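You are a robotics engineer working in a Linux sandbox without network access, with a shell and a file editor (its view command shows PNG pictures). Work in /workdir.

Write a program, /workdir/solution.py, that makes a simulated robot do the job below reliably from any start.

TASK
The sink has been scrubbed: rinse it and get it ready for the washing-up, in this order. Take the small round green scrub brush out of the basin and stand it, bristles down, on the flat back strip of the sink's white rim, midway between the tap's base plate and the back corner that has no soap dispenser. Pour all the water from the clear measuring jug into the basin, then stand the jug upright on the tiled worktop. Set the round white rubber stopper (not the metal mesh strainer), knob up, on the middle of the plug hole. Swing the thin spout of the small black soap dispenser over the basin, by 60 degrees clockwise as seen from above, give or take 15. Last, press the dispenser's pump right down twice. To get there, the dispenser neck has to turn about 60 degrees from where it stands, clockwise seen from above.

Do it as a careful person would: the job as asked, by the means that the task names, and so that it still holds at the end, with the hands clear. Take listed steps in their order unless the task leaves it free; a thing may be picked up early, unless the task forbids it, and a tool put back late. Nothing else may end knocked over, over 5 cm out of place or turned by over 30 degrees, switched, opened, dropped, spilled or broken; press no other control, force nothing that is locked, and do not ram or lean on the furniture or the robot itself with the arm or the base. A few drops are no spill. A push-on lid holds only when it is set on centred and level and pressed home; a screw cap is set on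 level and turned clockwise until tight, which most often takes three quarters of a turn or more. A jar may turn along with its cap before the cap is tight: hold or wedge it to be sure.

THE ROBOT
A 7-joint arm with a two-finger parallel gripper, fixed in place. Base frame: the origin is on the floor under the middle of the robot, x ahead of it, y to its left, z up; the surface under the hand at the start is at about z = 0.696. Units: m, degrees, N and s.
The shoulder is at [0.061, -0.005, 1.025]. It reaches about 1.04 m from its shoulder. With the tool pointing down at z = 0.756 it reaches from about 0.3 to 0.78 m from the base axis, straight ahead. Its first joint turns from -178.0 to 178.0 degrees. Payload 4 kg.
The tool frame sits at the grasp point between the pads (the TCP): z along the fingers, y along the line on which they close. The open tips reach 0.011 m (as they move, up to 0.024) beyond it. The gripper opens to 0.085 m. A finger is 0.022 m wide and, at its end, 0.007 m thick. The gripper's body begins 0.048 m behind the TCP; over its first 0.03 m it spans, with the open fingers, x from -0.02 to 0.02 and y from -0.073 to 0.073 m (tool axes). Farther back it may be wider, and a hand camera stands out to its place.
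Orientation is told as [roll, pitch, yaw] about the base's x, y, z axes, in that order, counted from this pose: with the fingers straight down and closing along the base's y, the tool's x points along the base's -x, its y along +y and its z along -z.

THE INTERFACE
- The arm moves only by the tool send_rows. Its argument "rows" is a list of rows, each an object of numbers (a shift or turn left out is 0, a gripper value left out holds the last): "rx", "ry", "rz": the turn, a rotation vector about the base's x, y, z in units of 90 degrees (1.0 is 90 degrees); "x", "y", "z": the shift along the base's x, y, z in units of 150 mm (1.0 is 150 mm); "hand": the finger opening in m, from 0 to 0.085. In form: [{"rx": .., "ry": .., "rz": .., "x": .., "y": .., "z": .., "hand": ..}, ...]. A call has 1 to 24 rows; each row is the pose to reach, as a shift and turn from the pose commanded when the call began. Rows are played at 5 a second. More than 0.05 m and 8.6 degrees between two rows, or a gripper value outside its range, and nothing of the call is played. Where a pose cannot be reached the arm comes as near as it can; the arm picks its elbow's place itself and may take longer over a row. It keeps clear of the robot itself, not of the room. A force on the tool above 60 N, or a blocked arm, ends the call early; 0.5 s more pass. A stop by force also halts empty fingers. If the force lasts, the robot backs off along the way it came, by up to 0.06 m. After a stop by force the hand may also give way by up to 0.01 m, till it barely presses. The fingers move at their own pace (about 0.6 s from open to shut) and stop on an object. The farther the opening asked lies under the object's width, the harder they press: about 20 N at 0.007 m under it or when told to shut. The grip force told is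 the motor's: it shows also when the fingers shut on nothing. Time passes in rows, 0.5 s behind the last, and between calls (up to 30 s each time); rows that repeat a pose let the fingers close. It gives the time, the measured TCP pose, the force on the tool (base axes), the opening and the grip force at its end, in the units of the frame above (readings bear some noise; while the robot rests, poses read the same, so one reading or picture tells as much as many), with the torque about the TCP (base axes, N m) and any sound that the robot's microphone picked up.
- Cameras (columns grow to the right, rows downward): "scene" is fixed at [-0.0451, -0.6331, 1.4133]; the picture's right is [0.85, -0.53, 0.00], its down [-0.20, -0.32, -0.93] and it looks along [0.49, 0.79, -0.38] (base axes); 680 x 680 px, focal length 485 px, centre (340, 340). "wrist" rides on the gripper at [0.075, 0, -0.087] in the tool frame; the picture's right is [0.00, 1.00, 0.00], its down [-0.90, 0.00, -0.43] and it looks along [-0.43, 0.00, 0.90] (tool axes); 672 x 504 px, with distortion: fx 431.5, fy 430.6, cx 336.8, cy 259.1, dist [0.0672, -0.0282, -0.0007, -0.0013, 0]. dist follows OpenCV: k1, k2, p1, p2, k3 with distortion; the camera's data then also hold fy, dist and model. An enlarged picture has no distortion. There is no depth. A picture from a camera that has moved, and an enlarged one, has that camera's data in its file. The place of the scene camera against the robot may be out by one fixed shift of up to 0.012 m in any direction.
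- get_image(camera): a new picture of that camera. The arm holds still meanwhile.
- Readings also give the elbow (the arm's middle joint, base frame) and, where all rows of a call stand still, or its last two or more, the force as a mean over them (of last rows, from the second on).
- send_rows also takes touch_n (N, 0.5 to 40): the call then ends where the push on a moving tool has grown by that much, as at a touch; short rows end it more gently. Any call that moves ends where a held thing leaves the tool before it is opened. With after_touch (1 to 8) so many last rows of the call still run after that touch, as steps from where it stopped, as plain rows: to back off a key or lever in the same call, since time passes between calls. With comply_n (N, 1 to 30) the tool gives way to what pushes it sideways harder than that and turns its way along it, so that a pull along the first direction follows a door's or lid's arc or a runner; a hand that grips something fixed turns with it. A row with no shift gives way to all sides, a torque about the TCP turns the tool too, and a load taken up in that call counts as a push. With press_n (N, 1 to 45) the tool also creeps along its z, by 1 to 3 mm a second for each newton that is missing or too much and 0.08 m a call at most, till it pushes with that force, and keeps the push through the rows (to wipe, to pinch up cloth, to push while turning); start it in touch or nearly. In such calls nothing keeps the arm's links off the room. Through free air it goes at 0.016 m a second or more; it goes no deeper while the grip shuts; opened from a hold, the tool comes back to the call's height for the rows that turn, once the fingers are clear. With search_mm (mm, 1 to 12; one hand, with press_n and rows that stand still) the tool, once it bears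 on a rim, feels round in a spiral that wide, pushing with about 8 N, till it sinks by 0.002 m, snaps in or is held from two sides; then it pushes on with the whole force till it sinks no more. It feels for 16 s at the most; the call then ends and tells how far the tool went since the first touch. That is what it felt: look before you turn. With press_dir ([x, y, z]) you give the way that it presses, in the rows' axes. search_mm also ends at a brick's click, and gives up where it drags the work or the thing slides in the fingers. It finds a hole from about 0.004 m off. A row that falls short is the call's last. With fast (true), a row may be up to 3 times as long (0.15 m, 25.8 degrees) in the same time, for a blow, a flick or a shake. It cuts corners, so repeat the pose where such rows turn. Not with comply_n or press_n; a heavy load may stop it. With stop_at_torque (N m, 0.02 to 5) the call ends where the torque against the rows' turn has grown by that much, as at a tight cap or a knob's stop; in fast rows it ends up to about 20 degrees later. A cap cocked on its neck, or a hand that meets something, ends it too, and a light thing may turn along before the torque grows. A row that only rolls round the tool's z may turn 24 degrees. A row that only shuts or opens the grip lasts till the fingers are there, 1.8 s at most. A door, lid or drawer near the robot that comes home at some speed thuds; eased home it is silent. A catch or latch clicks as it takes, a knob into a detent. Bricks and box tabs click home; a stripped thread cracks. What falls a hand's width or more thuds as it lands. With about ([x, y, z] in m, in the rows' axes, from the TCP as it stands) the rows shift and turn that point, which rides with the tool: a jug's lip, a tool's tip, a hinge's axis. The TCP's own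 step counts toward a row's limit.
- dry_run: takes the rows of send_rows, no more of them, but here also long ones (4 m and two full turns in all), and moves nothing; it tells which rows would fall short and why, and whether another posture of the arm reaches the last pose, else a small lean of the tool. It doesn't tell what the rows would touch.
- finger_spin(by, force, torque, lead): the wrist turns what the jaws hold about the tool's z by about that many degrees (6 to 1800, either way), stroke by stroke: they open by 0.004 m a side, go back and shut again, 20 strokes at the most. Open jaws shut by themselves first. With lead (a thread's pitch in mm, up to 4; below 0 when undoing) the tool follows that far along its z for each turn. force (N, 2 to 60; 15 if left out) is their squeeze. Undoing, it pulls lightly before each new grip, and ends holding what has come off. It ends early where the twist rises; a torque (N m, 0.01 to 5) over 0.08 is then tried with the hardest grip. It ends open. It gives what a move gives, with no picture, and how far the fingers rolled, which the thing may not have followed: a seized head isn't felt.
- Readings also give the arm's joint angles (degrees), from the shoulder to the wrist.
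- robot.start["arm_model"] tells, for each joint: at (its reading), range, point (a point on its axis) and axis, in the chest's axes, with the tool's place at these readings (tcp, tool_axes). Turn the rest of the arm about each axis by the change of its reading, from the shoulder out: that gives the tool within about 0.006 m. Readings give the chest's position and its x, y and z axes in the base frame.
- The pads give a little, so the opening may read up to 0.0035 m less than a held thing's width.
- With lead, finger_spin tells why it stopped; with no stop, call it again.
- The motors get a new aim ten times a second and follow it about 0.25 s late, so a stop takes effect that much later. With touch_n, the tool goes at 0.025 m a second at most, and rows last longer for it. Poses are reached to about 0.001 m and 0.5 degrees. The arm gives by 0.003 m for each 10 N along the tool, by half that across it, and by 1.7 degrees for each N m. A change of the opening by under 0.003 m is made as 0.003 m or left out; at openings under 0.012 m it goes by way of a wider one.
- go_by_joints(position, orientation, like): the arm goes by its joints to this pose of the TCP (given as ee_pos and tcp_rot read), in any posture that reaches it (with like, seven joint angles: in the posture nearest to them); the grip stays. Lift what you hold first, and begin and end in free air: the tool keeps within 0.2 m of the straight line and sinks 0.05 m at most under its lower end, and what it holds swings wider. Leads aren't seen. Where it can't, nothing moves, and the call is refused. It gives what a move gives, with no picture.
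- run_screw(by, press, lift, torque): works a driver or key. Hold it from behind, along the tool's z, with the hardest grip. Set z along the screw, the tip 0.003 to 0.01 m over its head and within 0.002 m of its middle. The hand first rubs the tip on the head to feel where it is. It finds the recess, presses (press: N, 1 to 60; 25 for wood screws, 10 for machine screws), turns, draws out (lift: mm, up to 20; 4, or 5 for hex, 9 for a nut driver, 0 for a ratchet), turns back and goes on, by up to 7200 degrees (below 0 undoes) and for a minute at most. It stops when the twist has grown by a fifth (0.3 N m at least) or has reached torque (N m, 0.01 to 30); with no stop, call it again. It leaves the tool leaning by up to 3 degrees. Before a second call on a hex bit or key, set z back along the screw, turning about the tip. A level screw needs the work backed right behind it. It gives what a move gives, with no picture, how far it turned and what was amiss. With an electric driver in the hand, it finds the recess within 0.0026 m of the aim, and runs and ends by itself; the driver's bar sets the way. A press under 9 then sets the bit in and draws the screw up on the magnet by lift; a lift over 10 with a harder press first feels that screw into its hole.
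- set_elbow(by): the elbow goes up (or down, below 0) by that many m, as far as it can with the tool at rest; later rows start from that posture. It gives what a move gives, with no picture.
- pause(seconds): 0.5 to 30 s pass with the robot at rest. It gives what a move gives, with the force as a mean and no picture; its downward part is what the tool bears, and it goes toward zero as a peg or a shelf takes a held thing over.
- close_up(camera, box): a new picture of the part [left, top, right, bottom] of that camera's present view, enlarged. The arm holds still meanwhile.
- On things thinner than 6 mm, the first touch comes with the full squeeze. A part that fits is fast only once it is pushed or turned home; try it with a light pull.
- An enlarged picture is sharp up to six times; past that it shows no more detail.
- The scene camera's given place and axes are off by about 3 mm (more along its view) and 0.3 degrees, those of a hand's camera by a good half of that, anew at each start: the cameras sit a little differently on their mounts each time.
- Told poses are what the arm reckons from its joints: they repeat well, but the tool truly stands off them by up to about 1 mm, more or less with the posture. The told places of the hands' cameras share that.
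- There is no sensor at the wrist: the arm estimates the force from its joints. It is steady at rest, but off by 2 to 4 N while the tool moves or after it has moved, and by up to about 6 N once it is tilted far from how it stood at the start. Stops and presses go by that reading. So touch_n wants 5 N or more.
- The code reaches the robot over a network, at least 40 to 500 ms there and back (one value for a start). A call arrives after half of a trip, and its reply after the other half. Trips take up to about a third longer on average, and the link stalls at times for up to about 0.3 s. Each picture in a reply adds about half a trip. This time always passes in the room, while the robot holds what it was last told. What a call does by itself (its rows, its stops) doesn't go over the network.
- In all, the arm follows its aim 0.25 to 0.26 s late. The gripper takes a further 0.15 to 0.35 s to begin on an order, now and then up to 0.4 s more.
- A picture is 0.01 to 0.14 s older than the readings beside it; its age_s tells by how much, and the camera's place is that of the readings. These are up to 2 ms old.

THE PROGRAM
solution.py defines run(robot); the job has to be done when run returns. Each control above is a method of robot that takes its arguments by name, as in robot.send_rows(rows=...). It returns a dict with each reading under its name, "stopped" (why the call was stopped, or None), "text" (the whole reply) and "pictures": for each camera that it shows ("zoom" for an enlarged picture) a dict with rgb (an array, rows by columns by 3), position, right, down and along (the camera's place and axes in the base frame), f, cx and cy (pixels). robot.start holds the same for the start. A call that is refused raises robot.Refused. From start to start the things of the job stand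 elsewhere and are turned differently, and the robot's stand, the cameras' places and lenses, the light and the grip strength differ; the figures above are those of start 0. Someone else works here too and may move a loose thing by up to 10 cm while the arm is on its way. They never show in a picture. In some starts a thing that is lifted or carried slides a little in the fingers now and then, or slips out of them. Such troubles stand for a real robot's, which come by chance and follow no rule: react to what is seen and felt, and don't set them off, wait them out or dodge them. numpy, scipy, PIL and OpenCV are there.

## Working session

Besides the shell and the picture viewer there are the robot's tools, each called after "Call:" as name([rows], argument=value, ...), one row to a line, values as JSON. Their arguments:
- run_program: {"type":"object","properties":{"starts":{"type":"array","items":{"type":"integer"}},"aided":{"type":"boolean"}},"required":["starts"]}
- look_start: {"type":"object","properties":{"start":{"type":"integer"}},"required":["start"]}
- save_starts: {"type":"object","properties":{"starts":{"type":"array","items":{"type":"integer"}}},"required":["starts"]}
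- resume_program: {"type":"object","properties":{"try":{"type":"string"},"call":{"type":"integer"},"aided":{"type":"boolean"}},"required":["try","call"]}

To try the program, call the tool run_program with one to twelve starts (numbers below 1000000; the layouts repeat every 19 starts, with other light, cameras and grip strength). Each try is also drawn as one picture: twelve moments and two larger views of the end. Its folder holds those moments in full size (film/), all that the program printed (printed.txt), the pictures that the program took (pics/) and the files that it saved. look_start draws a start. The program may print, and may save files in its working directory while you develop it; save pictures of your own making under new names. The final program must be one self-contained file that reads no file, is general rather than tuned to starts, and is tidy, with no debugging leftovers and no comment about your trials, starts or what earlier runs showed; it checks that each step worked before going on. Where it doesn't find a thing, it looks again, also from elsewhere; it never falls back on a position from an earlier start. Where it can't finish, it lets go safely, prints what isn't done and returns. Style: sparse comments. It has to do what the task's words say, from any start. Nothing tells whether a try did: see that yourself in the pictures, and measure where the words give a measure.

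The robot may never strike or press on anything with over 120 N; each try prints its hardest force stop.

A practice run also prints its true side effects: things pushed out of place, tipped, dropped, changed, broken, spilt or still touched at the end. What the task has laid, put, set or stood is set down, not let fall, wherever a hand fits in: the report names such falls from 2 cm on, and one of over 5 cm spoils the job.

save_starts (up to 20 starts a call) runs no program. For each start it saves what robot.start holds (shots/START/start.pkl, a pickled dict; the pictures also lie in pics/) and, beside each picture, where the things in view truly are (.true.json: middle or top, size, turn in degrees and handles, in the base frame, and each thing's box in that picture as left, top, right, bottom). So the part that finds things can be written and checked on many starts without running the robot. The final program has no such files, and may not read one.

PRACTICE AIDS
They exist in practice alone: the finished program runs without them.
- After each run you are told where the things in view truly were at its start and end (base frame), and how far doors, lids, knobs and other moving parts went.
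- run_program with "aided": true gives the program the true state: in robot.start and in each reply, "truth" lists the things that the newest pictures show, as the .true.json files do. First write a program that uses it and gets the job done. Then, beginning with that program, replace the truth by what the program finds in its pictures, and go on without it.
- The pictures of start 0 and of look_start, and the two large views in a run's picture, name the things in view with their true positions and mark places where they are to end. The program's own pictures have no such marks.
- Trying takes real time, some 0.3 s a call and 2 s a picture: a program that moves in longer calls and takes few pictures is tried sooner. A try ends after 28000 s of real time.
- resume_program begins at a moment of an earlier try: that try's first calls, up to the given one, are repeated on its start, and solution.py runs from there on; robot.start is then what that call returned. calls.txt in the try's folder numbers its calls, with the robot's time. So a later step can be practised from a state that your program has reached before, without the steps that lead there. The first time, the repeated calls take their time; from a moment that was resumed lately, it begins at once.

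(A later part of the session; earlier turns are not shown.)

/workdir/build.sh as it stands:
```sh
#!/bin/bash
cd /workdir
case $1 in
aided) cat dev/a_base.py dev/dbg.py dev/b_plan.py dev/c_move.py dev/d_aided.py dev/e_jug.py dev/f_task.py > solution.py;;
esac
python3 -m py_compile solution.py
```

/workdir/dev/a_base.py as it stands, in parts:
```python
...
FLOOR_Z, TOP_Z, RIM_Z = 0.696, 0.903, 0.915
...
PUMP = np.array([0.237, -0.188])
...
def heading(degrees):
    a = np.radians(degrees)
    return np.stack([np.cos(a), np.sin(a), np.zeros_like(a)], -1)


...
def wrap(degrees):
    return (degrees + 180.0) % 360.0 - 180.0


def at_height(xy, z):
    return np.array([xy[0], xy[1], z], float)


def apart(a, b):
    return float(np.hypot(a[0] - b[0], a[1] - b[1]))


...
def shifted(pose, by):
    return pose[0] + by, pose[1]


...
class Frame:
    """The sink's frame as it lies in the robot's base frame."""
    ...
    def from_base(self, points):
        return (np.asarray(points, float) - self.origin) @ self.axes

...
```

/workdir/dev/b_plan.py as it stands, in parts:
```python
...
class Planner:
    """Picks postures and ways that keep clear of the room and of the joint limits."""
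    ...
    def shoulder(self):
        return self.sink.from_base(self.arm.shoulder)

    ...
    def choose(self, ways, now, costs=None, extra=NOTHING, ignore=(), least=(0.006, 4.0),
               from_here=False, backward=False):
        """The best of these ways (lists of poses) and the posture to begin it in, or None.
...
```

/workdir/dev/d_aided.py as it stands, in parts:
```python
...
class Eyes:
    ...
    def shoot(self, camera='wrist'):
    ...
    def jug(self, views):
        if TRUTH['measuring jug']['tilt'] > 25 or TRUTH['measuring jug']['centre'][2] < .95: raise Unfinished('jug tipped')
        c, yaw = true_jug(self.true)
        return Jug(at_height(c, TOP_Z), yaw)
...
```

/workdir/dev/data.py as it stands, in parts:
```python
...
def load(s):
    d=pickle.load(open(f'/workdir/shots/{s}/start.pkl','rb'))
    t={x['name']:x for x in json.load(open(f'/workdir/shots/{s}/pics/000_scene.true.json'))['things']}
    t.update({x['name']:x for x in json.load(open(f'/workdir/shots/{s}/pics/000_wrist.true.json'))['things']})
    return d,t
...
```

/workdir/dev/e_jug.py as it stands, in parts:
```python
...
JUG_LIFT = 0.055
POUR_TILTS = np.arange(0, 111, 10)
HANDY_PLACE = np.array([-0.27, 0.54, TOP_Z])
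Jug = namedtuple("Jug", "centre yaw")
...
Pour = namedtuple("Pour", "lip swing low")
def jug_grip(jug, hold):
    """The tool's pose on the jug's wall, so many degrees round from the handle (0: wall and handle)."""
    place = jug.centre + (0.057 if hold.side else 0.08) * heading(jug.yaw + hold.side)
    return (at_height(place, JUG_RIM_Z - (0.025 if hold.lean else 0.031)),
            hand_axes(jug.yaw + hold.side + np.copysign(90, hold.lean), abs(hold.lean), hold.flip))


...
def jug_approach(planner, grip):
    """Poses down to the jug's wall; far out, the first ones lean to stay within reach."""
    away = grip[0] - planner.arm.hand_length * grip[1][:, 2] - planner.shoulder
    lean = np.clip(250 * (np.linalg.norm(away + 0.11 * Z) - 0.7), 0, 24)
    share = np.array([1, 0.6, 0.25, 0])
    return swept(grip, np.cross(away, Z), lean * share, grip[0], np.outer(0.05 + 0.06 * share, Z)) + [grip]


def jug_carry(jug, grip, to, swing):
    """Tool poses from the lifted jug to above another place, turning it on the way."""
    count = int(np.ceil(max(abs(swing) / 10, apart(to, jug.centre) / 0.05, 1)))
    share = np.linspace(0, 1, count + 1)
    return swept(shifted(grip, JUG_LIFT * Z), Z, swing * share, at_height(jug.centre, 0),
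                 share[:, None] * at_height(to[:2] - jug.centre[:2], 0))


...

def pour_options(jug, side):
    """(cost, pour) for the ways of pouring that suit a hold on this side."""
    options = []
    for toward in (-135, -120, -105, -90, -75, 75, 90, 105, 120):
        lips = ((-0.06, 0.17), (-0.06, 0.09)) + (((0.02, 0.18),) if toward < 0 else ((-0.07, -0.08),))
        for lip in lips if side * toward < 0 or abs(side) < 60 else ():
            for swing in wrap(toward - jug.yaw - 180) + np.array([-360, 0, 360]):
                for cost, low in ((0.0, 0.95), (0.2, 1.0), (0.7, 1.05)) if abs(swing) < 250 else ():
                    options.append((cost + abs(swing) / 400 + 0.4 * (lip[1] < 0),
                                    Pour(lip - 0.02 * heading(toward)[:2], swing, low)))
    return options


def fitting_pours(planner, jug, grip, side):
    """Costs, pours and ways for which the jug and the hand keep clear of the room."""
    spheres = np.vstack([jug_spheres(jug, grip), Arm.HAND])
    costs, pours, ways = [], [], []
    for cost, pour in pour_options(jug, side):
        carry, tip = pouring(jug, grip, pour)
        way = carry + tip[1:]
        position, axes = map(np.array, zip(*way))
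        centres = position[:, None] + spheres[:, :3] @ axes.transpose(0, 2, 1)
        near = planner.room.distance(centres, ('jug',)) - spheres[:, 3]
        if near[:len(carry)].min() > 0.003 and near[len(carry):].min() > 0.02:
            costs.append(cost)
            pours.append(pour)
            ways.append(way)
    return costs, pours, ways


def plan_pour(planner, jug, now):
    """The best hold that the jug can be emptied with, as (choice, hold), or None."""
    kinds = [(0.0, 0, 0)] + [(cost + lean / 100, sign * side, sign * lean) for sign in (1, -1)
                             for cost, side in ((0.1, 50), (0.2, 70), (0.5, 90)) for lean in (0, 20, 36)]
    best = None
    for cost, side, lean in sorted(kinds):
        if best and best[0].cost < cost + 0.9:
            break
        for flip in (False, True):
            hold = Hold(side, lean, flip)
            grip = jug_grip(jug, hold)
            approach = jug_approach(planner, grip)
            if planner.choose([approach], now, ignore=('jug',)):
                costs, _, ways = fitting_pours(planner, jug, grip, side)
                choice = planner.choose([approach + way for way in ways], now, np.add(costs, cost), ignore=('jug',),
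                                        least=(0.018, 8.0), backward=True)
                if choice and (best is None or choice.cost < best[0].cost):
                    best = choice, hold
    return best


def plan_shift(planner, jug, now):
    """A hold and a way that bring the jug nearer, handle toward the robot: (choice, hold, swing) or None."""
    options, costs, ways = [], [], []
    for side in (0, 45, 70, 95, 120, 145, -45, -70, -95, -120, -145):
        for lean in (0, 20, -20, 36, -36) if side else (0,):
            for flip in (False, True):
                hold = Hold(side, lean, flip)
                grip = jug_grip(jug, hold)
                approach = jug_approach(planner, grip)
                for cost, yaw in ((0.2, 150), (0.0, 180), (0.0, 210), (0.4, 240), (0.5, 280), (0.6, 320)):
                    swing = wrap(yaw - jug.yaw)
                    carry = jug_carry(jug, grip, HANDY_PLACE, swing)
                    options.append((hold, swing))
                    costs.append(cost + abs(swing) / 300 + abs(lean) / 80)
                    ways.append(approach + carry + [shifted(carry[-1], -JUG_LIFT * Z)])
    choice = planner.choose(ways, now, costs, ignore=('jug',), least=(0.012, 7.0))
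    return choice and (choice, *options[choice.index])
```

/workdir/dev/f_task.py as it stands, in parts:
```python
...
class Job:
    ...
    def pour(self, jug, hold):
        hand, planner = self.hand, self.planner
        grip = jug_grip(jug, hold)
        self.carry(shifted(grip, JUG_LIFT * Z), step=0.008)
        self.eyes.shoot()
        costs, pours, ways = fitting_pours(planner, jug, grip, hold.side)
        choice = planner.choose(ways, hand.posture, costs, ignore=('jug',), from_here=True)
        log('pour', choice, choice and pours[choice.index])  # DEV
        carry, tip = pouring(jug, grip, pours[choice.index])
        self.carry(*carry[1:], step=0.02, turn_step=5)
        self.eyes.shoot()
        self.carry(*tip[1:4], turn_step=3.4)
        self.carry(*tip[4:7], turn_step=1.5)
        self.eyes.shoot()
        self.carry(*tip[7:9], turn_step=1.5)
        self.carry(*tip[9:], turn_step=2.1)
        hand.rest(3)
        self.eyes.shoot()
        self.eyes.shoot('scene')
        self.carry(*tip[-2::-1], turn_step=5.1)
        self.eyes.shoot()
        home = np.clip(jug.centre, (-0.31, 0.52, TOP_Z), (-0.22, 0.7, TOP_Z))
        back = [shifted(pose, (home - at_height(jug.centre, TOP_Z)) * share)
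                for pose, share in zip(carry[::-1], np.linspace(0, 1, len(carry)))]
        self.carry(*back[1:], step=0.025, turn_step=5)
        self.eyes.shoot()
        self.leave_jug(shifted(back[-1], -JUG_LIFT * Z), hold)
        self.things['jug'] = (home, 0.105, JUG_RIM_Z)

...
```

View /workdir/my/a.png

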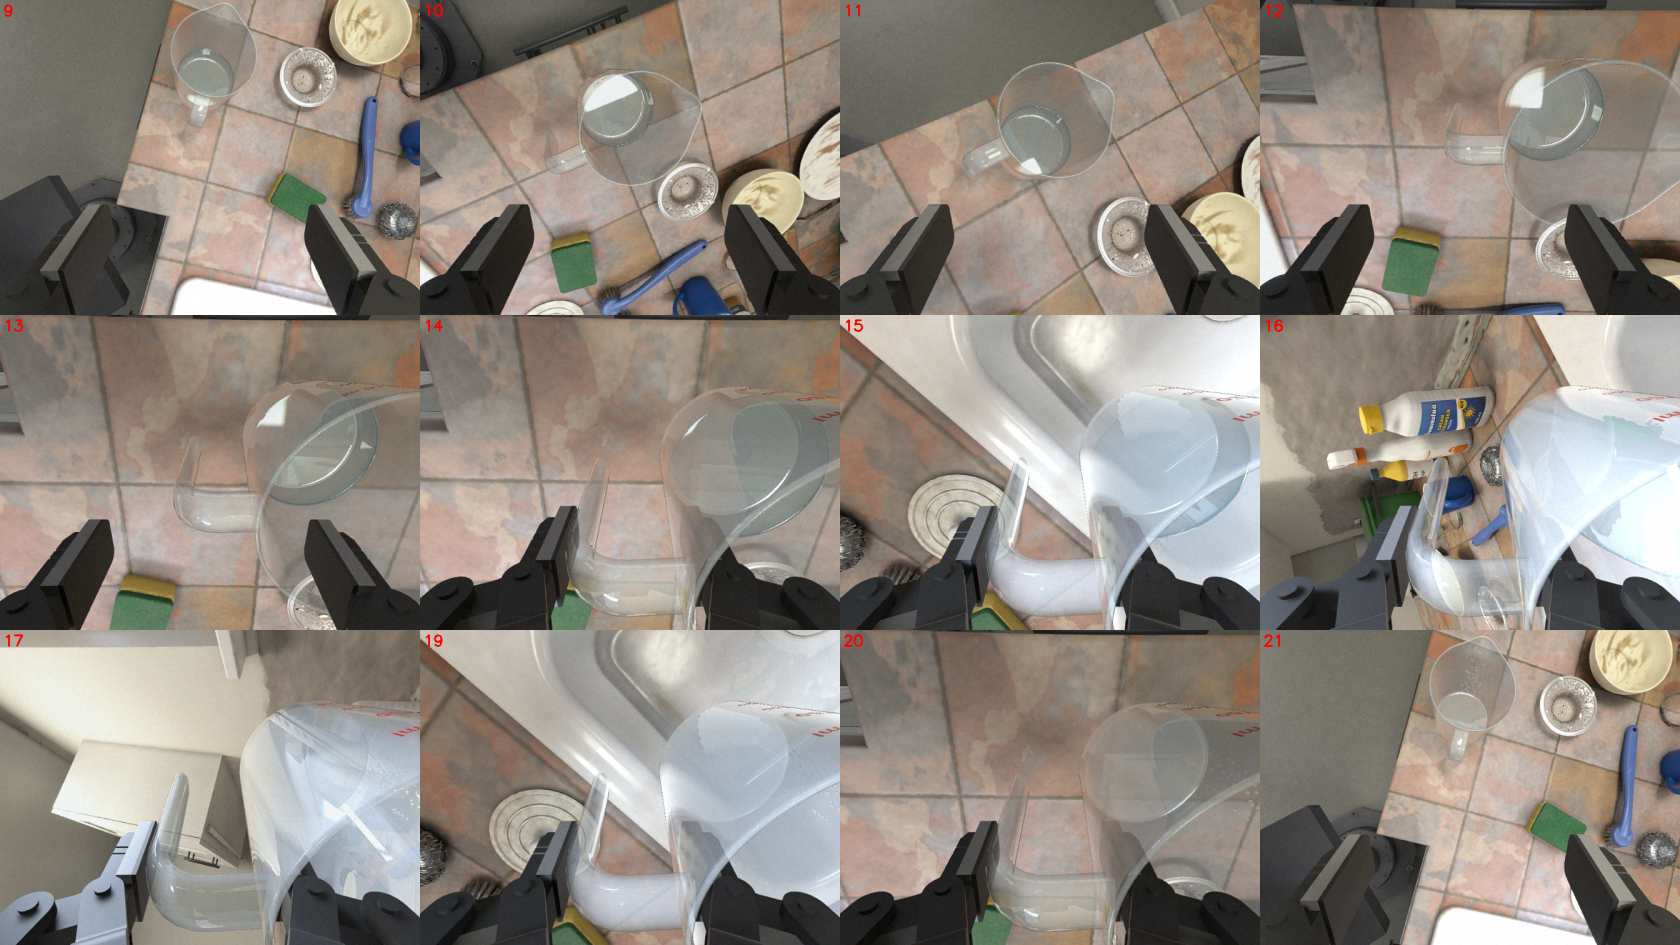

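```bash
cd /workdir/dev && python3 - <<'EOF'
s=open('e_jug.py').read()
a=s.index('def pour_options'); b=s.index('def fitting_pours')
s=s[:a]+'''def pour_options(jug):
    """(cost, pour) for the ways of pouring that send the water well inside the basin."""
    options = []
    for toward in (-135, -120, -105, -90, -75, 90, 105, 120, 165):
        for y in (0.2, 0.13) if toward < 0 or toward > 150 else (-0.15, -0.08):
            for x in (-0.11, -0.07, -0.02):
                if x + 0.05 * heading(toward)[0] < -0.125:
                    continue
                for swing in wrap(toward - jug.yaw - 180) + np.array([-360, 0, 360]):
                    for cost, low in ((0.0, 0.98), (0.2, 1.04), (0.8, 1.1)) if abs(swing) < 250 else ():
                        options.append((cost + abs(swing) / 400 + 0.4 * (y < 0) + 0.2 * (x < -0.1),
                                        Pour(np.array([x, y]), swing, low)))
    return options


'''+s[b:]
s=s.replace('def fitting_pours(planner, jug, grip, side):','def fitting_pours(planner, jug, grip):').replace('pour_options(jug, side)','pour_options(jug)')
s=s.replace('POUR_TILTS = np.arange(0, 111, 10)','POUR_TILTS = np.linspace(0, 105, 11)')
s=s.replace("(0.025 if hold.lean else 0.031)","(0.026 if hold.lean else 0.038)")
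a=s.index('def plan_pour'); b=s.index('def plan_shift')
s=s[:a]+'''def plan_pour(planner, jug, now, sides=(0,), least=(0.02, 9.0)):
    """The best hold that the jug can be emptied with, as (choice, hold), or None."""
    plans = []
    for hold in (Hold(side, 0, flip) for side in sides for flip in (False, True)):
        grip = jug_grip(jug, hold)
        approach = jug_approach(planner, grip)
        if planner.choose([approach], now, ignore=('jug',)):
            costs, _, ways = fitting_pours(planner, jug, grip)
            plans.append((planner.choose([approach + way for way in ways], now, costs, ignore=('jug',),
                                         least=least, backward=True), hold))
    return min((plan for plan in plans if plan[0]), key=lambda plan: plan[0].cost, default=None)


'''+s[b:]
open('e_jug.py','w').write(s)
EOF
cat > t5.py <<'EOF'
import sys,time
for f in ('a_base','b_plan','e_jug'): exec(open(f+'.py').read())
from data import load
for s in map(int,sys.argv[1:]):
    st,t=load(s); pl=Planner(st); pl.sink=Frame(*t['plug hole']['top'][:2],t['white sink']['yaw']+90)
    pl.room.things.update(pump=(PUMP - (0.03, 0.0), 0.07, .99),brush=((.249,.244),.035,.97))
    now=np.radians(st['joint angles']); row=[]; t0=time.time()
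    for yaw in range(0,360,30):
        plan=plan_pour(pl,Jug(np.array([-.27,.54,.9]),yaw),now)
        row.append('%4.1f'%(plan[0].cost-.12*np.abs(plan[0].posture-now).sum()) if plan else '   .')
    j=t['measuring jug']; yaw=j['yaw']-pl.sink.yaw; jug=Jug(pl.sink.from_base(j['centre'])-.014*heading(yaw),yaw)
    plan=plan_pour(pl,jug,now)
    print('%2d'%s,pl.shoulder.round(2)[:2],' '.join(row),'| own',jug.centre[:2].round(2),round(yaw%360),plan and round(plan[0].cost,1),'%.0fs'%((time.time()-t0)/13),flush=True)
EOF
export OMP_NUM_THREADS=1 OPENBLAS_NUM_THREADS=1; (python3 t5.py 0 2 4 6 8 10 12 14 16 18 > /tmp/a.txt &  python3 t5.py 1 3 5 7 9 11 13 15 17 > /tmp/b.txt; wait); sort -n /tmp/a.txt /tmp/b.txt
```

```text
 0 [-0.47 -0.03]  2.6    .    .    .    .  0.8  0.7  0.8  0.7  0.5  0.5  0.4 | own [-0.3   0.63] 21 None 0s
 1 [-0.47 -0.08]    .    .    .    .    .    .  1.1  0.6  0.6  0.5  0.1    . | own [-0.27  0.65] 251 None 0s
 2 [-0.52 -0.03]    .    .    .    .    .    .  0.5  1.0  0.8  0.8  0.9  0.8 | own [-0.27  0.49] 94 None 0s
 3 [-0.47  0.02]  0.4  0.6    .  1.0  0.4  0.8  0.5  0.5  0.6  0.7  0.9  1.0 | own [-0.3   0.52] 41 1.0 1s
 4 [-0.52  0.02]  0.5    .    .    .  0.7  0.4  0.6  0.5  0.6  0.7  1.0  0.9 | own [-0.3   0.59] 11 None 0s
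 5 [-0.47  0.02]  0.4  0.6    .  1.0  0.4  0.8  0.5  0.5  0.6  0.7  0.8  1.0 | own [-0.26  0.54] 28 1.3 1s
 6 [-0.47 -0.03]  2.6    .    .    .    .  0.8  0.7  0.8  0.7  0.5  0.5  0.4 | own [-0.24  0.58] 160 None 0s
 7 [-0.47  0.02]  0.4  0.6    .  0.9  0.4  0.8  0.5  0.5  0.6  0.7  0.8  1.0 | own [-0.3   0.57] 174 1.5 1s
 8 [-0.47 -0.08]    .    .    .    .    .    .  1.2  0.6  0.6  0.5  0.1    . | own [-0.3   0.57] 12 None 0s
 9 [-0.47 -0.08]    .    .    .    .    .    .  1.1  0.6  0.6  0.5  0.1    . | own [-0.31  0.69] 254 None 0s
10 [-0.47 -0.03]  2.6    .    .    .    .  0.8  0.7  0.8  0.7  0.5  0.5  0.4 | own [-0.25  0.54] 209 1.4 1s
11 [-0.49  0.11]  0.3  0.3  0.3  0.3  0.3  0.4  0.4  0.5  0.6  0.7  0.8  0.8 | own [-0.28  0.54] 37 0.6 1s
12 [-0.52 -0.08]    .    .    .    .    .    .    .  0.6  0.7  0.8  1.2    . | own [-0.29  0.52] 358 None 0s
13 [-0.52  0.02]  0.5    .    .    .  0.7  0.4  0.6  0.8  0.7  0.6  0.8  1.3 | own [-0.26  0.63] 248 1.4 0s
14 [-0.47 -0.03]  2.6    .    .    .    .  0.8  1.0  0.7  0.6  0.5  0.5  0.4 | own [-0.28  0.7 ] 244 None 0s
15 [-0.47 -0.03]  2.6    .    .    .    .  0.8  0.7  0.8  0.7  0.5  0.5  0.4 | own [-0.3   0.52] 350 0.8 0s
16 [-0.47 -0.08]    .    .    .    .    .    .  1.2  0.6  0.6  0.5  0.1    . | own [-0.27  0.56] 277 0.8 0s
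17 [-0.49  0.21]  0.1  0.1  0.0  0.1  0.1  0.2  0.3  0.4  0.4  0.5  0.6  0.5 | own [-0.29  0.69] 271 1.4 1s
18 [-0.47 -0.08]    .    .    .    .    .    .  1.2  0.6  0.6  0.5  0.1    . | own [-0.23  0.6 ] 195 None 0s
```

```bash
cd /workdir/dev && python3 - <<'EOF'
s=open('e_jug.py').read()
a=s.index('def plan_shift')
s=s[:a]+'''def plan_shift(planner, jug, now):
    """A hold and a way that bring the jug nearer, handle toward the robot: (choice, hold, swing) or None."""
    options, costs, ways = [], [], []
    for side in (0, 45, 70, 95, 120, 145, -45, -70, -95, -120, -145):
        for lean in (0, 20, -20, 36, -36) if side else (0,):
            for flip in (False, True):
                hold = Hold(side, lean, flip)
                grip = jug_grip(jug, hold)
                approach = jug_approach(planner, grip)
                if not planner.choose([approach], now, ignore=('jug',)):
                    continue
                for cost, yaw in ((0.0, 255), (0.2, 225), (0.3, 285), (2.5, 180), (2.5, 330), (4.0, 120)):
                    swing = wrap(yaw - jug.yaw)
                    if abs(swing) > 25 or apart(jug.centre, HANDY_PLACE) > 0.025:
                        carry = jug_carry(jug, grip, HANDY_PLACE, swing)
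                        options.append((hold, swing))
                        costs.append(cost + abs(swing) / 300 + abs(lean) / 50 + 0.3 * bool(side))
                        ways.append(approach + carry + [shifted(carry[-1], -JUG_LIFT * Z)])
    choice = planner.choose(ways, now, costs, ignore=('jug',), least=(0.012, 7.0))
    return choice and (choice, *options[choice.index])
'''
open('e_jug.py','w').write(s)
EOF
cat > t8.py <<'EOF'
import sys,time
for f in ('a_base','b_plan','e_jug'): exec(open(f+'.py').read())
from data import load
rng=np.random.default_rng(int(sys.argv[1]))
for s in map(int,sys.argv[2:]):
    st,t=load(s); pl=Planner(st); pl.sink=Frame(*t['plug hole']['top'][:2],t['white sink']['yaw']+90)
    pl.room.things.update(pump=(PUMP - (0.03, 0.0), 0.07, .99),brush=((.249,.244),.035,.97))
    now=np.radians(st['joint angles']); row=[]; t0=time.time()
    j=t['measuring jug']; yaw=j['yaw']-pl.sink.yaw; jugs=[Jug(at_height(pl.sink.from_base(j['centre'])-.014*heading(yaw),TOP_Z),yaw)]
    jugs+=[Jug(np.array([rng.uniform(-.32,-.22),rng.uniform(.5,.72),TOP_Z]),rng.uniform(0,360)) for _ in range(5)]
    for jug in jugs:
        txt='%.2f,%.2f,%3d:'%(*jug.centre[:2],jug.yaw%360)
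        for k in range(4):
            plan=plan_pour(pl,jug,now)
            if plan: txt+=' P%.1f'%plan[0].cost; break
            sh=plan_shift(pl,jug,now)
            if not sh: txt+=' NONE'; break
            jug=Jug(HANDY_PLACE,jug.yaw+sh[2]); txt+=' S(%d,%d)%.1f>%d'%(sh[1].side,sh[1].lean,sh[0].cost,jug.yaw%360)
        row.append(txt)
    print('%2d'%s,pl.shoulder.round(2)[:2],' | '.join(row),'%.0fs'%((time.time()-t0)/6),flush=True)
EOF
export OMP_NUM_THREADS=1 OPENBLAS_NUM_THREADS=1; (python3 t8.py 0 0 2 4 6 8 12 14 18 > /tmp/a.txt &  python3 t8.py 1 1 3 9 11 13 17 > /tmp/b.txt; wait); sort -n /tmp/a.txt /tmp/b.txt
```

```text
 0 [-0.47 -0.03] -0.30,0.63, 21: S(-145,-20)1.7>255 P1.3 | -0.26,0.56, 14: S(-70,0)1.0>255 P1.3 | -0.32,0.68,328: S(-95,-20)1.5>255 P1.3 | -0.26,0.66,195: S(95,20)1.5>225 P1.3 | -0.23,0.68,  0: S(-45,20)1.7>285 P1.2 | -0.23,0.51,262: P1.2 3s
 1 [-0.47 -0.08] -0.27,0.65,251: S(70,20)1.1>255 P1.5 | -0.27,0.71, 51: S(145,-36)4.5>330 S(-45,0)1.0>255 P1.5 | -0.23,0.57,152: S(120,20)1.9>255 P1.5 | -0.24,0.59,197: S(95,20)1.4>225 P1.5 | -0.32,0.67,193: S(95,36)1.9>225 P1.5 | -0.29,0.67,109: S(70,-36)4.5>180 P1.8 3s
 2 [-0.52 -0.03] -0.27,0.49, 94: S(95,0)1.4>225 P1.3 | -0.30,0.69,194: S(120,20)1.6>255 P1.2 | -0.29,0.59, 10: S(-95,0)1.6>285 P1.5 | -0.31,0.65,232: P1.8 | -0.26,0.58,358: S(-95,0)1.5>285 P1.5 | -0.22,0.65,234: S(-45,-20)1.2>255 P1.2 2s
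 3 [-0.47  0.02] -0.30,0.52, 41: P1.0 | -0.27,0.53,145: P1.4 | -0.30,0.56,270: P1.0 | -0.29,0.61,353: P1.6 | -0.22,0.66,194: S(70,20)1.3>255 P1.0 | -0.29,0.54,349: P1.5 1s
 4 [-0.52  0.02] -0.30,0.59, 11: S(-70,0)1.1>255 P0.9 | -0.25,0.59, 48: S(-120,0)1.2>255 P0.9 | -0.25,0.62,111: S(95,0)1.4>225 P0.9 | -0.27,0.70,336: S(-120,-20)1.4>255 P0.9 | -0.28,0.63,115: S(95,0)1.4>224 P0.9 | -0.26,0.57,140: S(45,0)1.3>254 P0.9 4s
 6 [-0.47 -0.03] -0.24,0.58,160: S(45,0)1.1>255 P1.2 | -0.23,0.55,224: P1.4 | -0.31,0.68,283: S(45,20)1.2>255 P1.2 | -0.30,0.69, 21: S(-145,-36)2.0>255 P1.2 | -0.29,0.53,162: P1.0 | -0.24,0.55, 18: S(-70,0)0.9>255 P1.2 2s
 8 [-0.47 -0.08] -0.30,0.57, 12: S(-120,-20)1.7>255 P1.4 | -0.28,0.54, 32: S(-95,0)1.8>285 P1.0 | -0.26,0.57,241: P1.2 | -0.30,0.71,131: S(70,-36)4.3>180 P1.8 | -0.31,0.64,333: S(-120,-20)1.6>255 P1.4 | -0.28,0.71,179: S(145,36)2.1>255 P1.4 2s
 9 [-0.47 -0.08] -0.31,0.69,254: S(45,36)1.6>255 P1.6 | -0.27,0.53,224: P1.8 | -0.24,0.63,330: S(-120,-20)1.9>255 P1.6 | -0.32,0.62,165: S(120,20)2.0>255 P1.6 | -0.31,0.64,306: S(-95,-20)1.7>255 P1.6 | -0.26,0.56,302: P1.4 1s
11 [-0.49  0.11] -0.28,0.54, 37: P0.6 | -0.27,0.61,271: P1.1 | -0.31,0.68,245: P1.5 | -0.24,0.54,288: P1.1 | -0.30,0.52,307: P1.2 | -0.23,0.69,169: P1.4 1s
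12 [-0.52 -0.08] -0.29,0.52,358: S(-45,0)1.3>285 P1.3 | -0.28,0.64,358: S(-145,-36)2.0>255 P1.3 | -0.23,0.60,272: S(45,20)1.2>255 P1.3 | -0.27,0.62,282: S(-70,-20)1.3>255 P1.3 | -0.28,0.66,256: S(70,36)1.5>255 P1.3 | -0.23,0.53,262: P1.2 2s
13 [-0.52  0.02] -0.26,0.63,248: P1.4 | -0.29,0.50,232: P1.1 | -0.25,0.68,101: S(45,-20)2.5>225 P1.1 | -0.30,0.64,289: P1.3 | -0.22,0.53,173: P1.5 | -0.23,0.59,212: P1.5 1s
14 [-0.47 -0.03] -0.28,0.70,244: S(-45,-20)1.2>255 P1.0 | -0.23,0.71,  5: S(-145,-36)2.4>255 P1.0 | -0.23,0.72,344: S(-145,-36)2.3>255 P1.0 | -0.31,0.71,320: S(-95,-36)2.0>285 P1.0 | -0.24,0.61, 83: S(145,0)2.4>225 P1.1 | -0.24,0.70, 95: S(-145,36)4.5>180 P1.5 3s
17 [-0.49  0.21] -0.29,0.69,271: P1.4 | -0.32,0.65,330: P1.9 | -0.24,0.69,237: P1.2 | -0.30,0.67, 76: P0.9 | -0.24,0.51,297: P1.6 | -0.30,0.58,114: P0.6 1s
18 [-0.47 -0.08] -0.23,0.60,195: S(95,20)1.3>225 P1.3 | -0.27,0.60,335: S(-120,-20)1.4>255 P1.2 | -0.32,0.66,221: S(95,20)1.5>255 P1.2 | -0.32,0.66,  5: S(-145,-36)2.0>255 P1.2 | -0.24,0.61,334: S(-120,-20)1.4>255 P1.2 | -0.31,0.69, 24: S(-70,36)4.1>330 S(-45,0)0.8>254 P1.2 2s
```

```bash
cd /workdir && python3 - <<'EOF'
s=open('dev/f_task.py').read()
s=s.replace("fitting_pours(planner, jug, grip, hold.side)","fitting_pours(planner, jug, grip)")
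s=s.replace("""        self.carry(*tip[1:4], turn_step=3.4)
        self.carry(*tip[4:7], turn_step=1.5)
        self.eyes.shoot()
        self.carry(*tip[7:9], turn_step=1.5)
        self.carry(*tip[9:], turn_step=2.1)
""","""        self.carry(*tip[1:4], turn_step=3.6)
        self.carry(*tip[4:7], turn_step=1.51)
        self.eyes.shoot()
        self.carry(*tip[7:9], turn_step=1.51)
        self.carry(*tip[9:], turn_step=2.2)
""").replace("self.carry(*tip[-2::-1], turn_step=5.1)","self.carry(*tip[-2::-1], turn_step=5.3)")
open('dev/f_task.py','w').write(s)
EOF
./build.sh aided
```

```text
(no output)
```

Call:
run_program(starts=[28,31,39,40,33], aided=true)

```text
start 28: the program ran to its end; ended at 364 s after 191 calls; force stops 0; side effects: none; picture: runs/010_start28/film.png
truly, at the start (base frame, m): palm scrub brush middle [0.654, -0.051, 0.723], turned 168.0 degrees; sink ledge top [0.782, 0.325, 0.915], turned -90.0 degrees; measuring jug middle [0.223, 0.76, 0.975], turned -106.0 degrees; white sink middle [0.606, 0.099, 0.673], turned -90.0 degrees; rubber sink stopper middle [0.59, 0.51, 0.917], turned -90.0 degrees; plug hole top [0.533, 0.081, 0.696], turned -90.0 degrees; soap pump middle [0.766, -0.109, 0.961], slid to -0.0 (shut 0.0, open 0.013); tap spout middle [0.66, 0.1, 1.256], turned to 0.0 degrees (shut 0.0, open 55.0)
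truly, at the end (base frame, m): palm scrub brush middle [0.782, 0.325, 0.942], turned -142.0 degrees; sink ledge top [0.782, 0.325, 0.915], turned -90.0 degrees; measuring jug middle [0.27, 0.595, 0.975], turned -99.0 degrees; white sink middle [0.606, 0.099, 0.673], turned -90.0 degrees; rubber sink stopper middle [0.533, 0.081, 0.71], turned -128.0 degrees; plug hole top [0.533, 0.081, 0.696], turned -90.0 degrees; dispenser neck middle [0.77, -0.107, 0.942], turned to 2.2 degrees (shut 0.0, open 60.0); soap pump middle [0.766, -0.105, 0.961], slid to -0.0 (shut 0.0, open 0.013); tap spout middle [0.66, 0.1, 1.256], turned to 0.0 degrees (shut 0.0, open 55.0); tap lever middle [0.775, 0.026, 1.05], turned to 0.0 degrees (shut 0.0, open 28.0); temperature knob middle [0.77, 0.036, 1.018], turned to -0.0 degrees (shut 0.0, open 80.0)
truly, parts that move: soap pump slides from 0 (shut) to 13 (open) mm: -0 at the start, -0 to 13 on the way, -0 at the end; tap spout turns from 0 (shut) to 55 (open) degrees: 0 at the start, 0 to 0 on the way, 0 at the end; tap lever turns from 0 (shut) to 28 (open) degrees: 0 at the start, 0 to 0 on the way, 0 at the end; temperature knob turns from 0 (shut) to 80 (open) degrees: -0 at the start, -0 to -0 on the way, -0 at the end; dispenser neck turns from 0 (shut) to 60 (open) degrees: 60 at the start, -1.8 to 60 on the way, 2.2 at the end; cream cleanser flip lid turns from 0 (shut) to 150 (open) degrees: -0 at the start, -0 to -0 on the way, -0 at the end; spray bottle trigger turns from 0 (shut) to 20 (open) degrees: -0 at the start, -0 to -0 on the way, -0 at the end

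start 31: the program ran to its end; ended at 353 s after 177 calls; force stops 0; side effects: none; picture: runs/010_start31/film.png
truly, at the start (base frame, m): palm scrub brush middle [0.707, -0.008, 0.723], turned -42.0 degrees; sink ledge top [0.832, 0.325, 0.915], turned -90.0 degrees; measuring jug middle [0.304, 0.597, 0.975], turned -2.0 degrees; white sink middle [0.656, 0.099, 0.673], turned -90.0 degrees; rubber sink stopper middle [0.64, 0.51, 0.917], turned -90.0 degrees; plug hole top [0.583, 0.081, 0.696], turned -90.0 degrees; dispenser neck middle [0.82, -0.107, 0.942], turned to 60.0 degrees (shut 0.0, open 60.0); soap pump middle [0.816, -0.109, 0.961], slid to -0.0 (shut 0.0, open 0.013); tap spout middle [0.71, 0.1, 1.256], turned to 0.0 degrees (shut 0.0, open 55.0)
truly, at the end (base frame, m): palm scrub brush middle [0.832, 0.326, 0.942], turned -18.0 degrees; measuring jug middle [0.303, 0.609, 0.975], turned -102.0 degrees; white sink middle [0.656, 0.099, 0.673], turned -90.0 degrees; rubber sink stopper middle [0.585, 0.08, 0.71], turned -126.0 degrees; plug hole top [0.583, 0.081, 0.696], turned -90.0 degrees; dispenser neck middle [0.82, -0.107, 0.942], turned to 4.0 degrees (shut 0.0, open 60.0); soap pump middle [0.816, -0.105, 0.961], slid to -0.0 (shut 0.0, open 0.013); tap spout middle [0.71, 0.1, 1.256], turned to 0.0 degrees (shut 0.0, open 55.0)
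truly, parts that move: dispenser neck turns from 0 (shut) to 60 (open) degrees: 60 at the start, 0.6 to 60 on the way, 4 at the end; soap pump slides from 0 (shut) to 13 (open) mm: -0 at the start, -0 to 13 on the way, -0 at the end; tap spout turns from 0 (shut) to 55 (open) degrees: 0 at the start, 0 to 0 on the way, 0 at the end; tap lever turns from 0 (shut) to 28 (open) degrees: 0 at the start, 0 to 0 on the way, 0 at the end; temperature knob turns from 0 (shut) to 80 (open) degrees: -0 at the start, -0 to -0 on the way, -0 at the end; cream cleanser flip lid turns from 0 (shut) to 150 (open) degrees: -0 at the start, -0 to -0 on the way, -0 at the end; spray bottle trigger turns from 0 (shut) to 20 (open) degrees: -0 at the start, -0 to -0 on the way, -0 at the end; top drawer slides from 0 (shut) to 640 (open) mm: 0 at the start, 0 to 0 on the way, 0 at the end

start 39: the program ran to its end; ended at 366 s after 182 calls; force stops 0; side effects: none; picture: runs/010_start39/film.png
truly, at the start (base frame, m): palm scrub brush middle [0.658, -0.018, 0.723], turned 150.0 degrees; sink ledge top [0.782, 0.325, 0.915], turned -90.0 degrees; measuring jug middle [0.257, 0.714, 0.975], turned -109.0 degrees; white sink middle [0.605, 0.099, 0.673], turned -90.0 degrees; rubber sink stopper middle [0.59, 0.51, 0.917], turned -90.0 degrees; plug hole top [0.533, 0.081, 0.696], turned -90.0 degrees; dispenser neck middle [0.77, -0.107, 0.942], turned to 60.0 degrees (shut 0.0, open 60.0); soap pump middle [0.766, -0.109, 0.961], slid to -0.0 (shut 0.0, open 0.013); tap spout middle [0.66, 0.1, 1.256], turned to 0.0 degrees (shut 0.0, open 55.0); tap lever middle [0.775, 0.027, 1.05], turned to 0.0 degrees (shut 0.0, open 28.0); temperature knob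 middle [0.769, 0.037, 1.018], turned to -0.0 degrees (shut 0.0, open 80.0)
truly, at the end (base frame, m): palm scrub brush middle [0.783, 0.325, 0.942], turned 176.0 degrees; sink ledge top [0.782, 0.325, 0.915], turned -90.0 degrees; measuring jug middle [0.251, 0.604, 0.975], turned -106.0 degrees; white sink middle [0.605, 0.099, 0.673], turned -90.0 degrees; rubber sink stopper middle [0.534, 0.082, 0.71], turned -127.0 degrees; plug hole top [0.533, 0.081, 0.696], turned -90.0 degrees; dispenser neck middle [0.77, -0.107, 0.942], turned to -3.3 degrees (shut 0.0, open 60.0); soap pump middle [0.766, -0.104, 0.961], slid to -0.0 (shut 0.0, open 0.013); tap spout middle [0.66, 0.1, 1.256], turned to 0.0 degrees (shut 0.0, open 55.0); tap lever middle [0.775, 0.027, 1.05], turned to 0.0 degrees (shut 0.0, open 28.0); temperature knob middle [0.769, 0.037, 1.018], turned to -0.0 degrees (shut 0.0, open 80.0)
truly, parts that move: dispenser neck turns from 0 (shut) to 60 (open) degrees: 60 at the start, -3.4 to 60 on the way, -3.3 at the end; soap pump slides from 0 (shut) to 13 (open) mm: -0 at the start, -0 to 13 on the way, -0 at the end; tap spout turns from 0 (shut) to 55 (open) degrees: 0 at the start, 0 to 0 on the way, 0 at the end; tap lever turns from 0 (shut) to 28 (open) degrees: 0 at the start, 0 to 0 on the way, 0 at the end; temperature knob turns from 0 (shut) to 80 (open) degrees: -0 at the start, -0 to -0 on the way, -0 at the end; cream cleanser flip lid turns from 0 (shut) to 150 (open) degrees: -0 at the start, -0 to -0 on the way, -0 at the end; spray bottle trigger turns from 0 (shut) to 20 (open) degrees: -0 at the start, -0 to -0 on the way, -0 at the end; top drawer slides from 0 (shut) to 640 (open) mm: 0 at the start, 0 to 0 on the way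, 0 at the end

start 40: the program ran to its end; ended at 406 s after 187 calls; force stops 0; side effects: none; picture: runs/010_start40/film.png
truly, at the start (base frame, m): palm scrub brush middle [0.707, -0.106, 0.723], turned 141.0 degrees; sink ledge top [0.832, 0.275, 0.915], turned -90.0 degrees; measuring jug middle [0.312, 0.536, 0.975], turned 94.0 degrees; white sink middle [0.656, 0.049, 0.673], turned -90.0 degrees; rubber sink stopper middle [0.64, 0.46, 0.917], turned -90.0 degrees; plug hole top [0.583, 0.031, 0.696], turned -90.0 degrees; soap pump middle [0.816, -0.159, 0.961], slid to -0.0 (shut 0.0, open 0.013); tap spout middle [0.71, 0.05, 1.256], turned to 0.0 degrees (shut 0.0, open 55.0)
truly, at the end (base frame, m): palm scrub brush middle [0.832, 0.275, 0.942], turned 170.0 degrees; sink ledge top [0.832, 0.275, 0.915], turned -90.0 degrees; measuring jug middle [0.312, 0.544, 0.975], turned -104.0 degrees; white sink middle [0.656, 0.049, 0.673], turned -90.0 degrees; rubber sink stopper middle [0.584, 0.032, 0.71], turned -128.0 degrees; plug hole top [0.583, 0.031, 0.696], turned -90.0 degrees; dispenser neck middle [0.82, -0.157, 0.942], turned to 1.1 degrees (shut 0.0, open 60.0); soap pump middle [0.816, -0.155, 0.961], slid to -0.0 (shut 0.0, open 0.013); tap spout middle [0.71, 0.05, 1.256], turned to 0.0 degrees (shut 0.0, open 55.0); tap lever middle [0.825, -0.024, 1.05], turned to 0.0 degrees (shut 0.0, open 28.0); temperature knob middle [0.819, -0.014, 1.018], turned to -0.0 degrees (shut 0.0, open 80.0)
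truly, parts that move: soap pump slides from 0 (shut) to 13 (open) mm: -0 at the start, -0 to 13 on the way, -0 at the end; tap spout turns from 0 (shut) to 55 (open) degrees: 0 at the start, 0 to 0 on the way, 0 at the end; tap lever turns from 0 (shut) to 28 (open) degrees: 0 at the start, 0 to 0 on the way, 0 at the end; temperature knob turns from 0 (shut) to 80 (open) degrees: -0 at the start, -0 to -0 on the way, -0 at the end; dispenser neck turns from 0 (shut) to 60 (open) degrees: 60 at the start, 1 to 60 on the way, 1.1 at the end; cream cleanser flip lid turns from 0 (shut) to 150 (open) degrees: -0 at the start, -0 to -0 on the way, -0 at the end; spray bottle trigger turns from 0 (shut) to 20 (open) degrees: -0 at the start, -0 to -0 on the way, -0 at the end; top drawer slides from 0 (shut) to 640 (open) mm: 0 at the start, 0 to 0 on the way, 0 at the end

start 33: the program ran to its end; ended at 327 s after 175 calls; force stops 0; side effects: none; picture: runs/010_start33/film.png
truly, at the start (base frame, m): palm scrub brush middle [0.66, -0.098, 0.724], turned 31.0 degrees; sink ledge top [0.782, 0.275, 0.915], turned -90.0 degrees; measuring jug middle [0.245, 0.717, 0.975], turned -116.0 degrees; white sink middle [0.606, 0.049, 0.673], turned -90.0 degrees; rubber sink stopper middle [0.59, 0.46, 0.917], turned -90.0 degrees; plug hole top [0.533, 0.031, 0.696], turned -90.0 degrees; soap pump middle [0.766, -0.159, 0.961], slid to -0.0 (shut 0.0, open 0.013); tap spout middle [0.66, 0.05, 1.256], turned to 0.0 degrees (shut 0.0, open 55.0)
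truly, at the end (base frame, m): palm scrub brush middle [0.781, 0.274, 0.942], turned 60.0 degrees; sink ledge top [0.782, 0.275, 0.915], turned -90.0 degrees; measuring jug middle [0.26, 0.556, 0.975], turned -110.0 degrees; white sink middle [0.606, 0.049, 0.673], turned -90.0 degrees; rubber sink stopper middle [0.531, 0.032, 0.71], turned -133.0 degrees; plug hole top [0.533, 0.031, 0.696], turned -90.0 degrees; dispenser neck middle [0.77, -0.157, 0.942], turned to 0.6 degrees (shut 0.0, open 60.0); soap pump middle [0.766, -0.155, 0.961], slid to -0.0 (shut 0.0, open 0.013); tap spout middle [0.66, 0.05, 1.256], turned to 0.0 degrees (shut 0.0, open 55.0); tap lever middle [0.775, -0.024, 1.05], turned to 0.0 degrees (shut 0.0, open 28.0); temperature knob middle [0.769, -0.014, 1.018], turned to -0.0 degrees (shut 0.0, open 80.0)
truly, parts that move: soap pump slides from 0 (shut) to 13 (open) mm: -0 at the start, -0 to 13 on the way, -0 at the end; tap spout turns from 0 (shut) to 55 (open) degrees: 0 at the start, 0 to 0 on the way, 0 at the end; tap lever turns from 0 (shut) to 28 (open) degrees: 0 at the start, 0 to 0 on the way, 0 at the end; temperature knob turns from 0 (shut) to 80 (open) degrees: -0 at the start, -0 to -0 on the way, -0 at the end; dispenser neck turns from 0 (shut) to 60 (open) degrees: 60 at the start, 0.2 to 60 on the way, 0.6 at the end; top drawer slides from 0 (shut) to 640 (open) mm: 0 at the start, 0 to 0 on the way, 0 at the end; left sink cupboard door turns from 0 (shut) to 88 (open) degrees: 0 at the start, 0 to 0 on the way, 0 at the end; window sash turns from 0 (shut) to 80 (open) degrees: 0 at the start, 0 to 0 on the way, 0 at the end
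```

```bash
cd /workdir && python3 dev/summ.py 010; grep -h -E "^pour |^shift" runs/010_*/log.txt | sed -E 's/posture=array\([^)]*\), //; s/np\.(float|int)64//g' | grep -v "^pour plan" | cut -c1-220; grep -A45 "##### rinse" runs/010_start28/log.txt | grep -E "^shot" | cut -c1-150
```

```text
010_start28 grip 28 MOVED brush (0.121, -0.132, 0.723)->(0.102, -0.052, 0.723) at 5 t11 t10 [][] shift t8 t7 MOVED jug (-0.31, 0.679, 0.975)->(-0.263, 0.52, 0.975) at 16 [(0, 0)][1.1] t4 t4 t4 t4 p13.8/17.3 p13.9/25.6 p13.9/17.5 p14.0/26.1 tilts b5 b5 j0 j1 j62 j105 j1 j1 
010_start31 grip 26 t0 [][] shift t5 t4 MOVED jug (-0.279, 0.516, 0.975)->(-0.278, 0.531, 0.975) at 14 [(0, 0)][1.2] t42 t37 t37 t13 t12 p13.9/12.5 p14.0/20.3 p13.7/13.2 p13.8/21. tilts j2 j4 j66 j109 j4 j4 s7 
010_start33 grip 27 t5 t5 [][] shift t19 MOVED jug (-0.288, 0.686, 0.975)->(-0.27, 0.53, 0.975) at 14 [(0, 0)][1.0] t2 t13 t12 p13.3/16.7 p13.4/25. p13.3/18.4 p13.4/27.1 tilts j0 j1 j62 j104 j1 j1 s7 
010_start39 grip 26 t0 [][] shift t5 t5 MOVED jug (-0.276, 0.633, 0.975)->(-0.281, 0.527, 0.975) at 14 [(0, 0)][1.3] t2 t4 t4 p13.2/16. p13.2/24.1 p13.1/15.9 p13.2/24. tilts j1 j1 j62 j104 j1 j1 
010_start40 grip 34 t-0 [][] shift t6 t6 MOVED jug (-0.271, 0.505, 0.975)->(-0.269, 0.518, 0.975) at 14 [(0, 0)][1.3] t3 t4 p13.3/13.6 p13.4/21.5 p13.3/14.3 p13.4/22. tilts j0 j0 j63 j105 j1 j0 
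shift Choice(index=(24), cost=(1.152027791359484), clearance=(0.045), slack=(20.0)) Hold(side=95, lean=36, flip=False) 1.0
pour Choice(index=(109), cost=(0.24009243593315532), clearance=(0.045), slack=(18.17088597282162)) Pour(lip=array([-0.07,  0.2 ]), swing=(86.0), low=0.98)
shift Choice(index=(216), cost=(1.2684097832531194), clearance=(0.045), slack=(16.609820459252845)) Hold(side=-120, lean=-20, flip=False) -103.0
pour Choice(index=(102), cost=(0.67), clearance=(0.045), slack=(20.0)) Pour(lip=array([-0.11, -0.15]), swing=(28.0), low=0.98)
shift Choice(index=(12), cost=(1.0338360703067555), clearance=(0.045), slack=(20.0)) Hold(side=70, lean=20, flip=False) 11.0
pour Choice(index=(40), cost=(0.6343934435888666), clearance=(0.04018174570798874), slack=(20.0)) Pour(lip=array([-0.11,  0.2 ]), swing=(-160.0), low=0.98)
shift Choice(index=(96), cost=(0.8998774005068086), clearance=(0.045), slack=(18.671265442072684)) Hold(side=-70, lean=-20, flip=False) 4.0
pour Choice(index=(112), cost=(0.25619785201867934), clearance=(0.045), slack=(18.04388643756114)) Pour(lip=array([-0.07,  0.2 ]), swing=(91.0), low=0.98)
shift Choice(index=(6), cost=(1.49409041236803), clearance=(0.045), slack=(18.578370016249906)) Hold(side=45, lean=0, flip=True) 161.0
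pour Choice(index=(102), cost=(0.6725000000000001), clearance=(0.045), slack=(20.0)) Pour(lip=array([-0.11, -0.15]), swing=(29.0), low=0.98)
shot 11 wrist brush [0.249 0.244 0.942] yaw -142.0 tilt 0; stopper [0.057 0.429 0.917] yaw -90.0 tilt 0; jug [-0.31   0.679  0.975] yaw -106.0 tilt 0;
shot 12 wrist brush [0.249 0.244 0.942] yaw -142.0 tilt 0; stopper [0.057 0.429 0.917] yaw -90.0 tilt 0; jug [-0.31   0.679  0.975] yaw -106.0 tilt 0;
shot 13 wrist brush [0.249 0.244 0.942] yaw -142.0 tilt 0; stopper [0.057 0.429 0.917] yaw -90.0 tilt 0; jug [-0.31   0.679  0.975] yaw -106.0 tilt 0;
shot 14 wrist brush [0.249 0.244 0.942] yaw -142.0 tilt 0; stopper [0.057 0.429 0.917] yaw -90.0 tilt 0; jug [-0.31   0.679  0.975] yaw -106.0 tilt 0;
shot 15 wrist brush [0.249 0.244 0.942] yaw -142.0 tilt 0; stopper [0.057 0.429 0.917] yaw -90.0 tilt 0; jug [-0.31   0.679  0.975] yaw -106.0 tilt 0;
```

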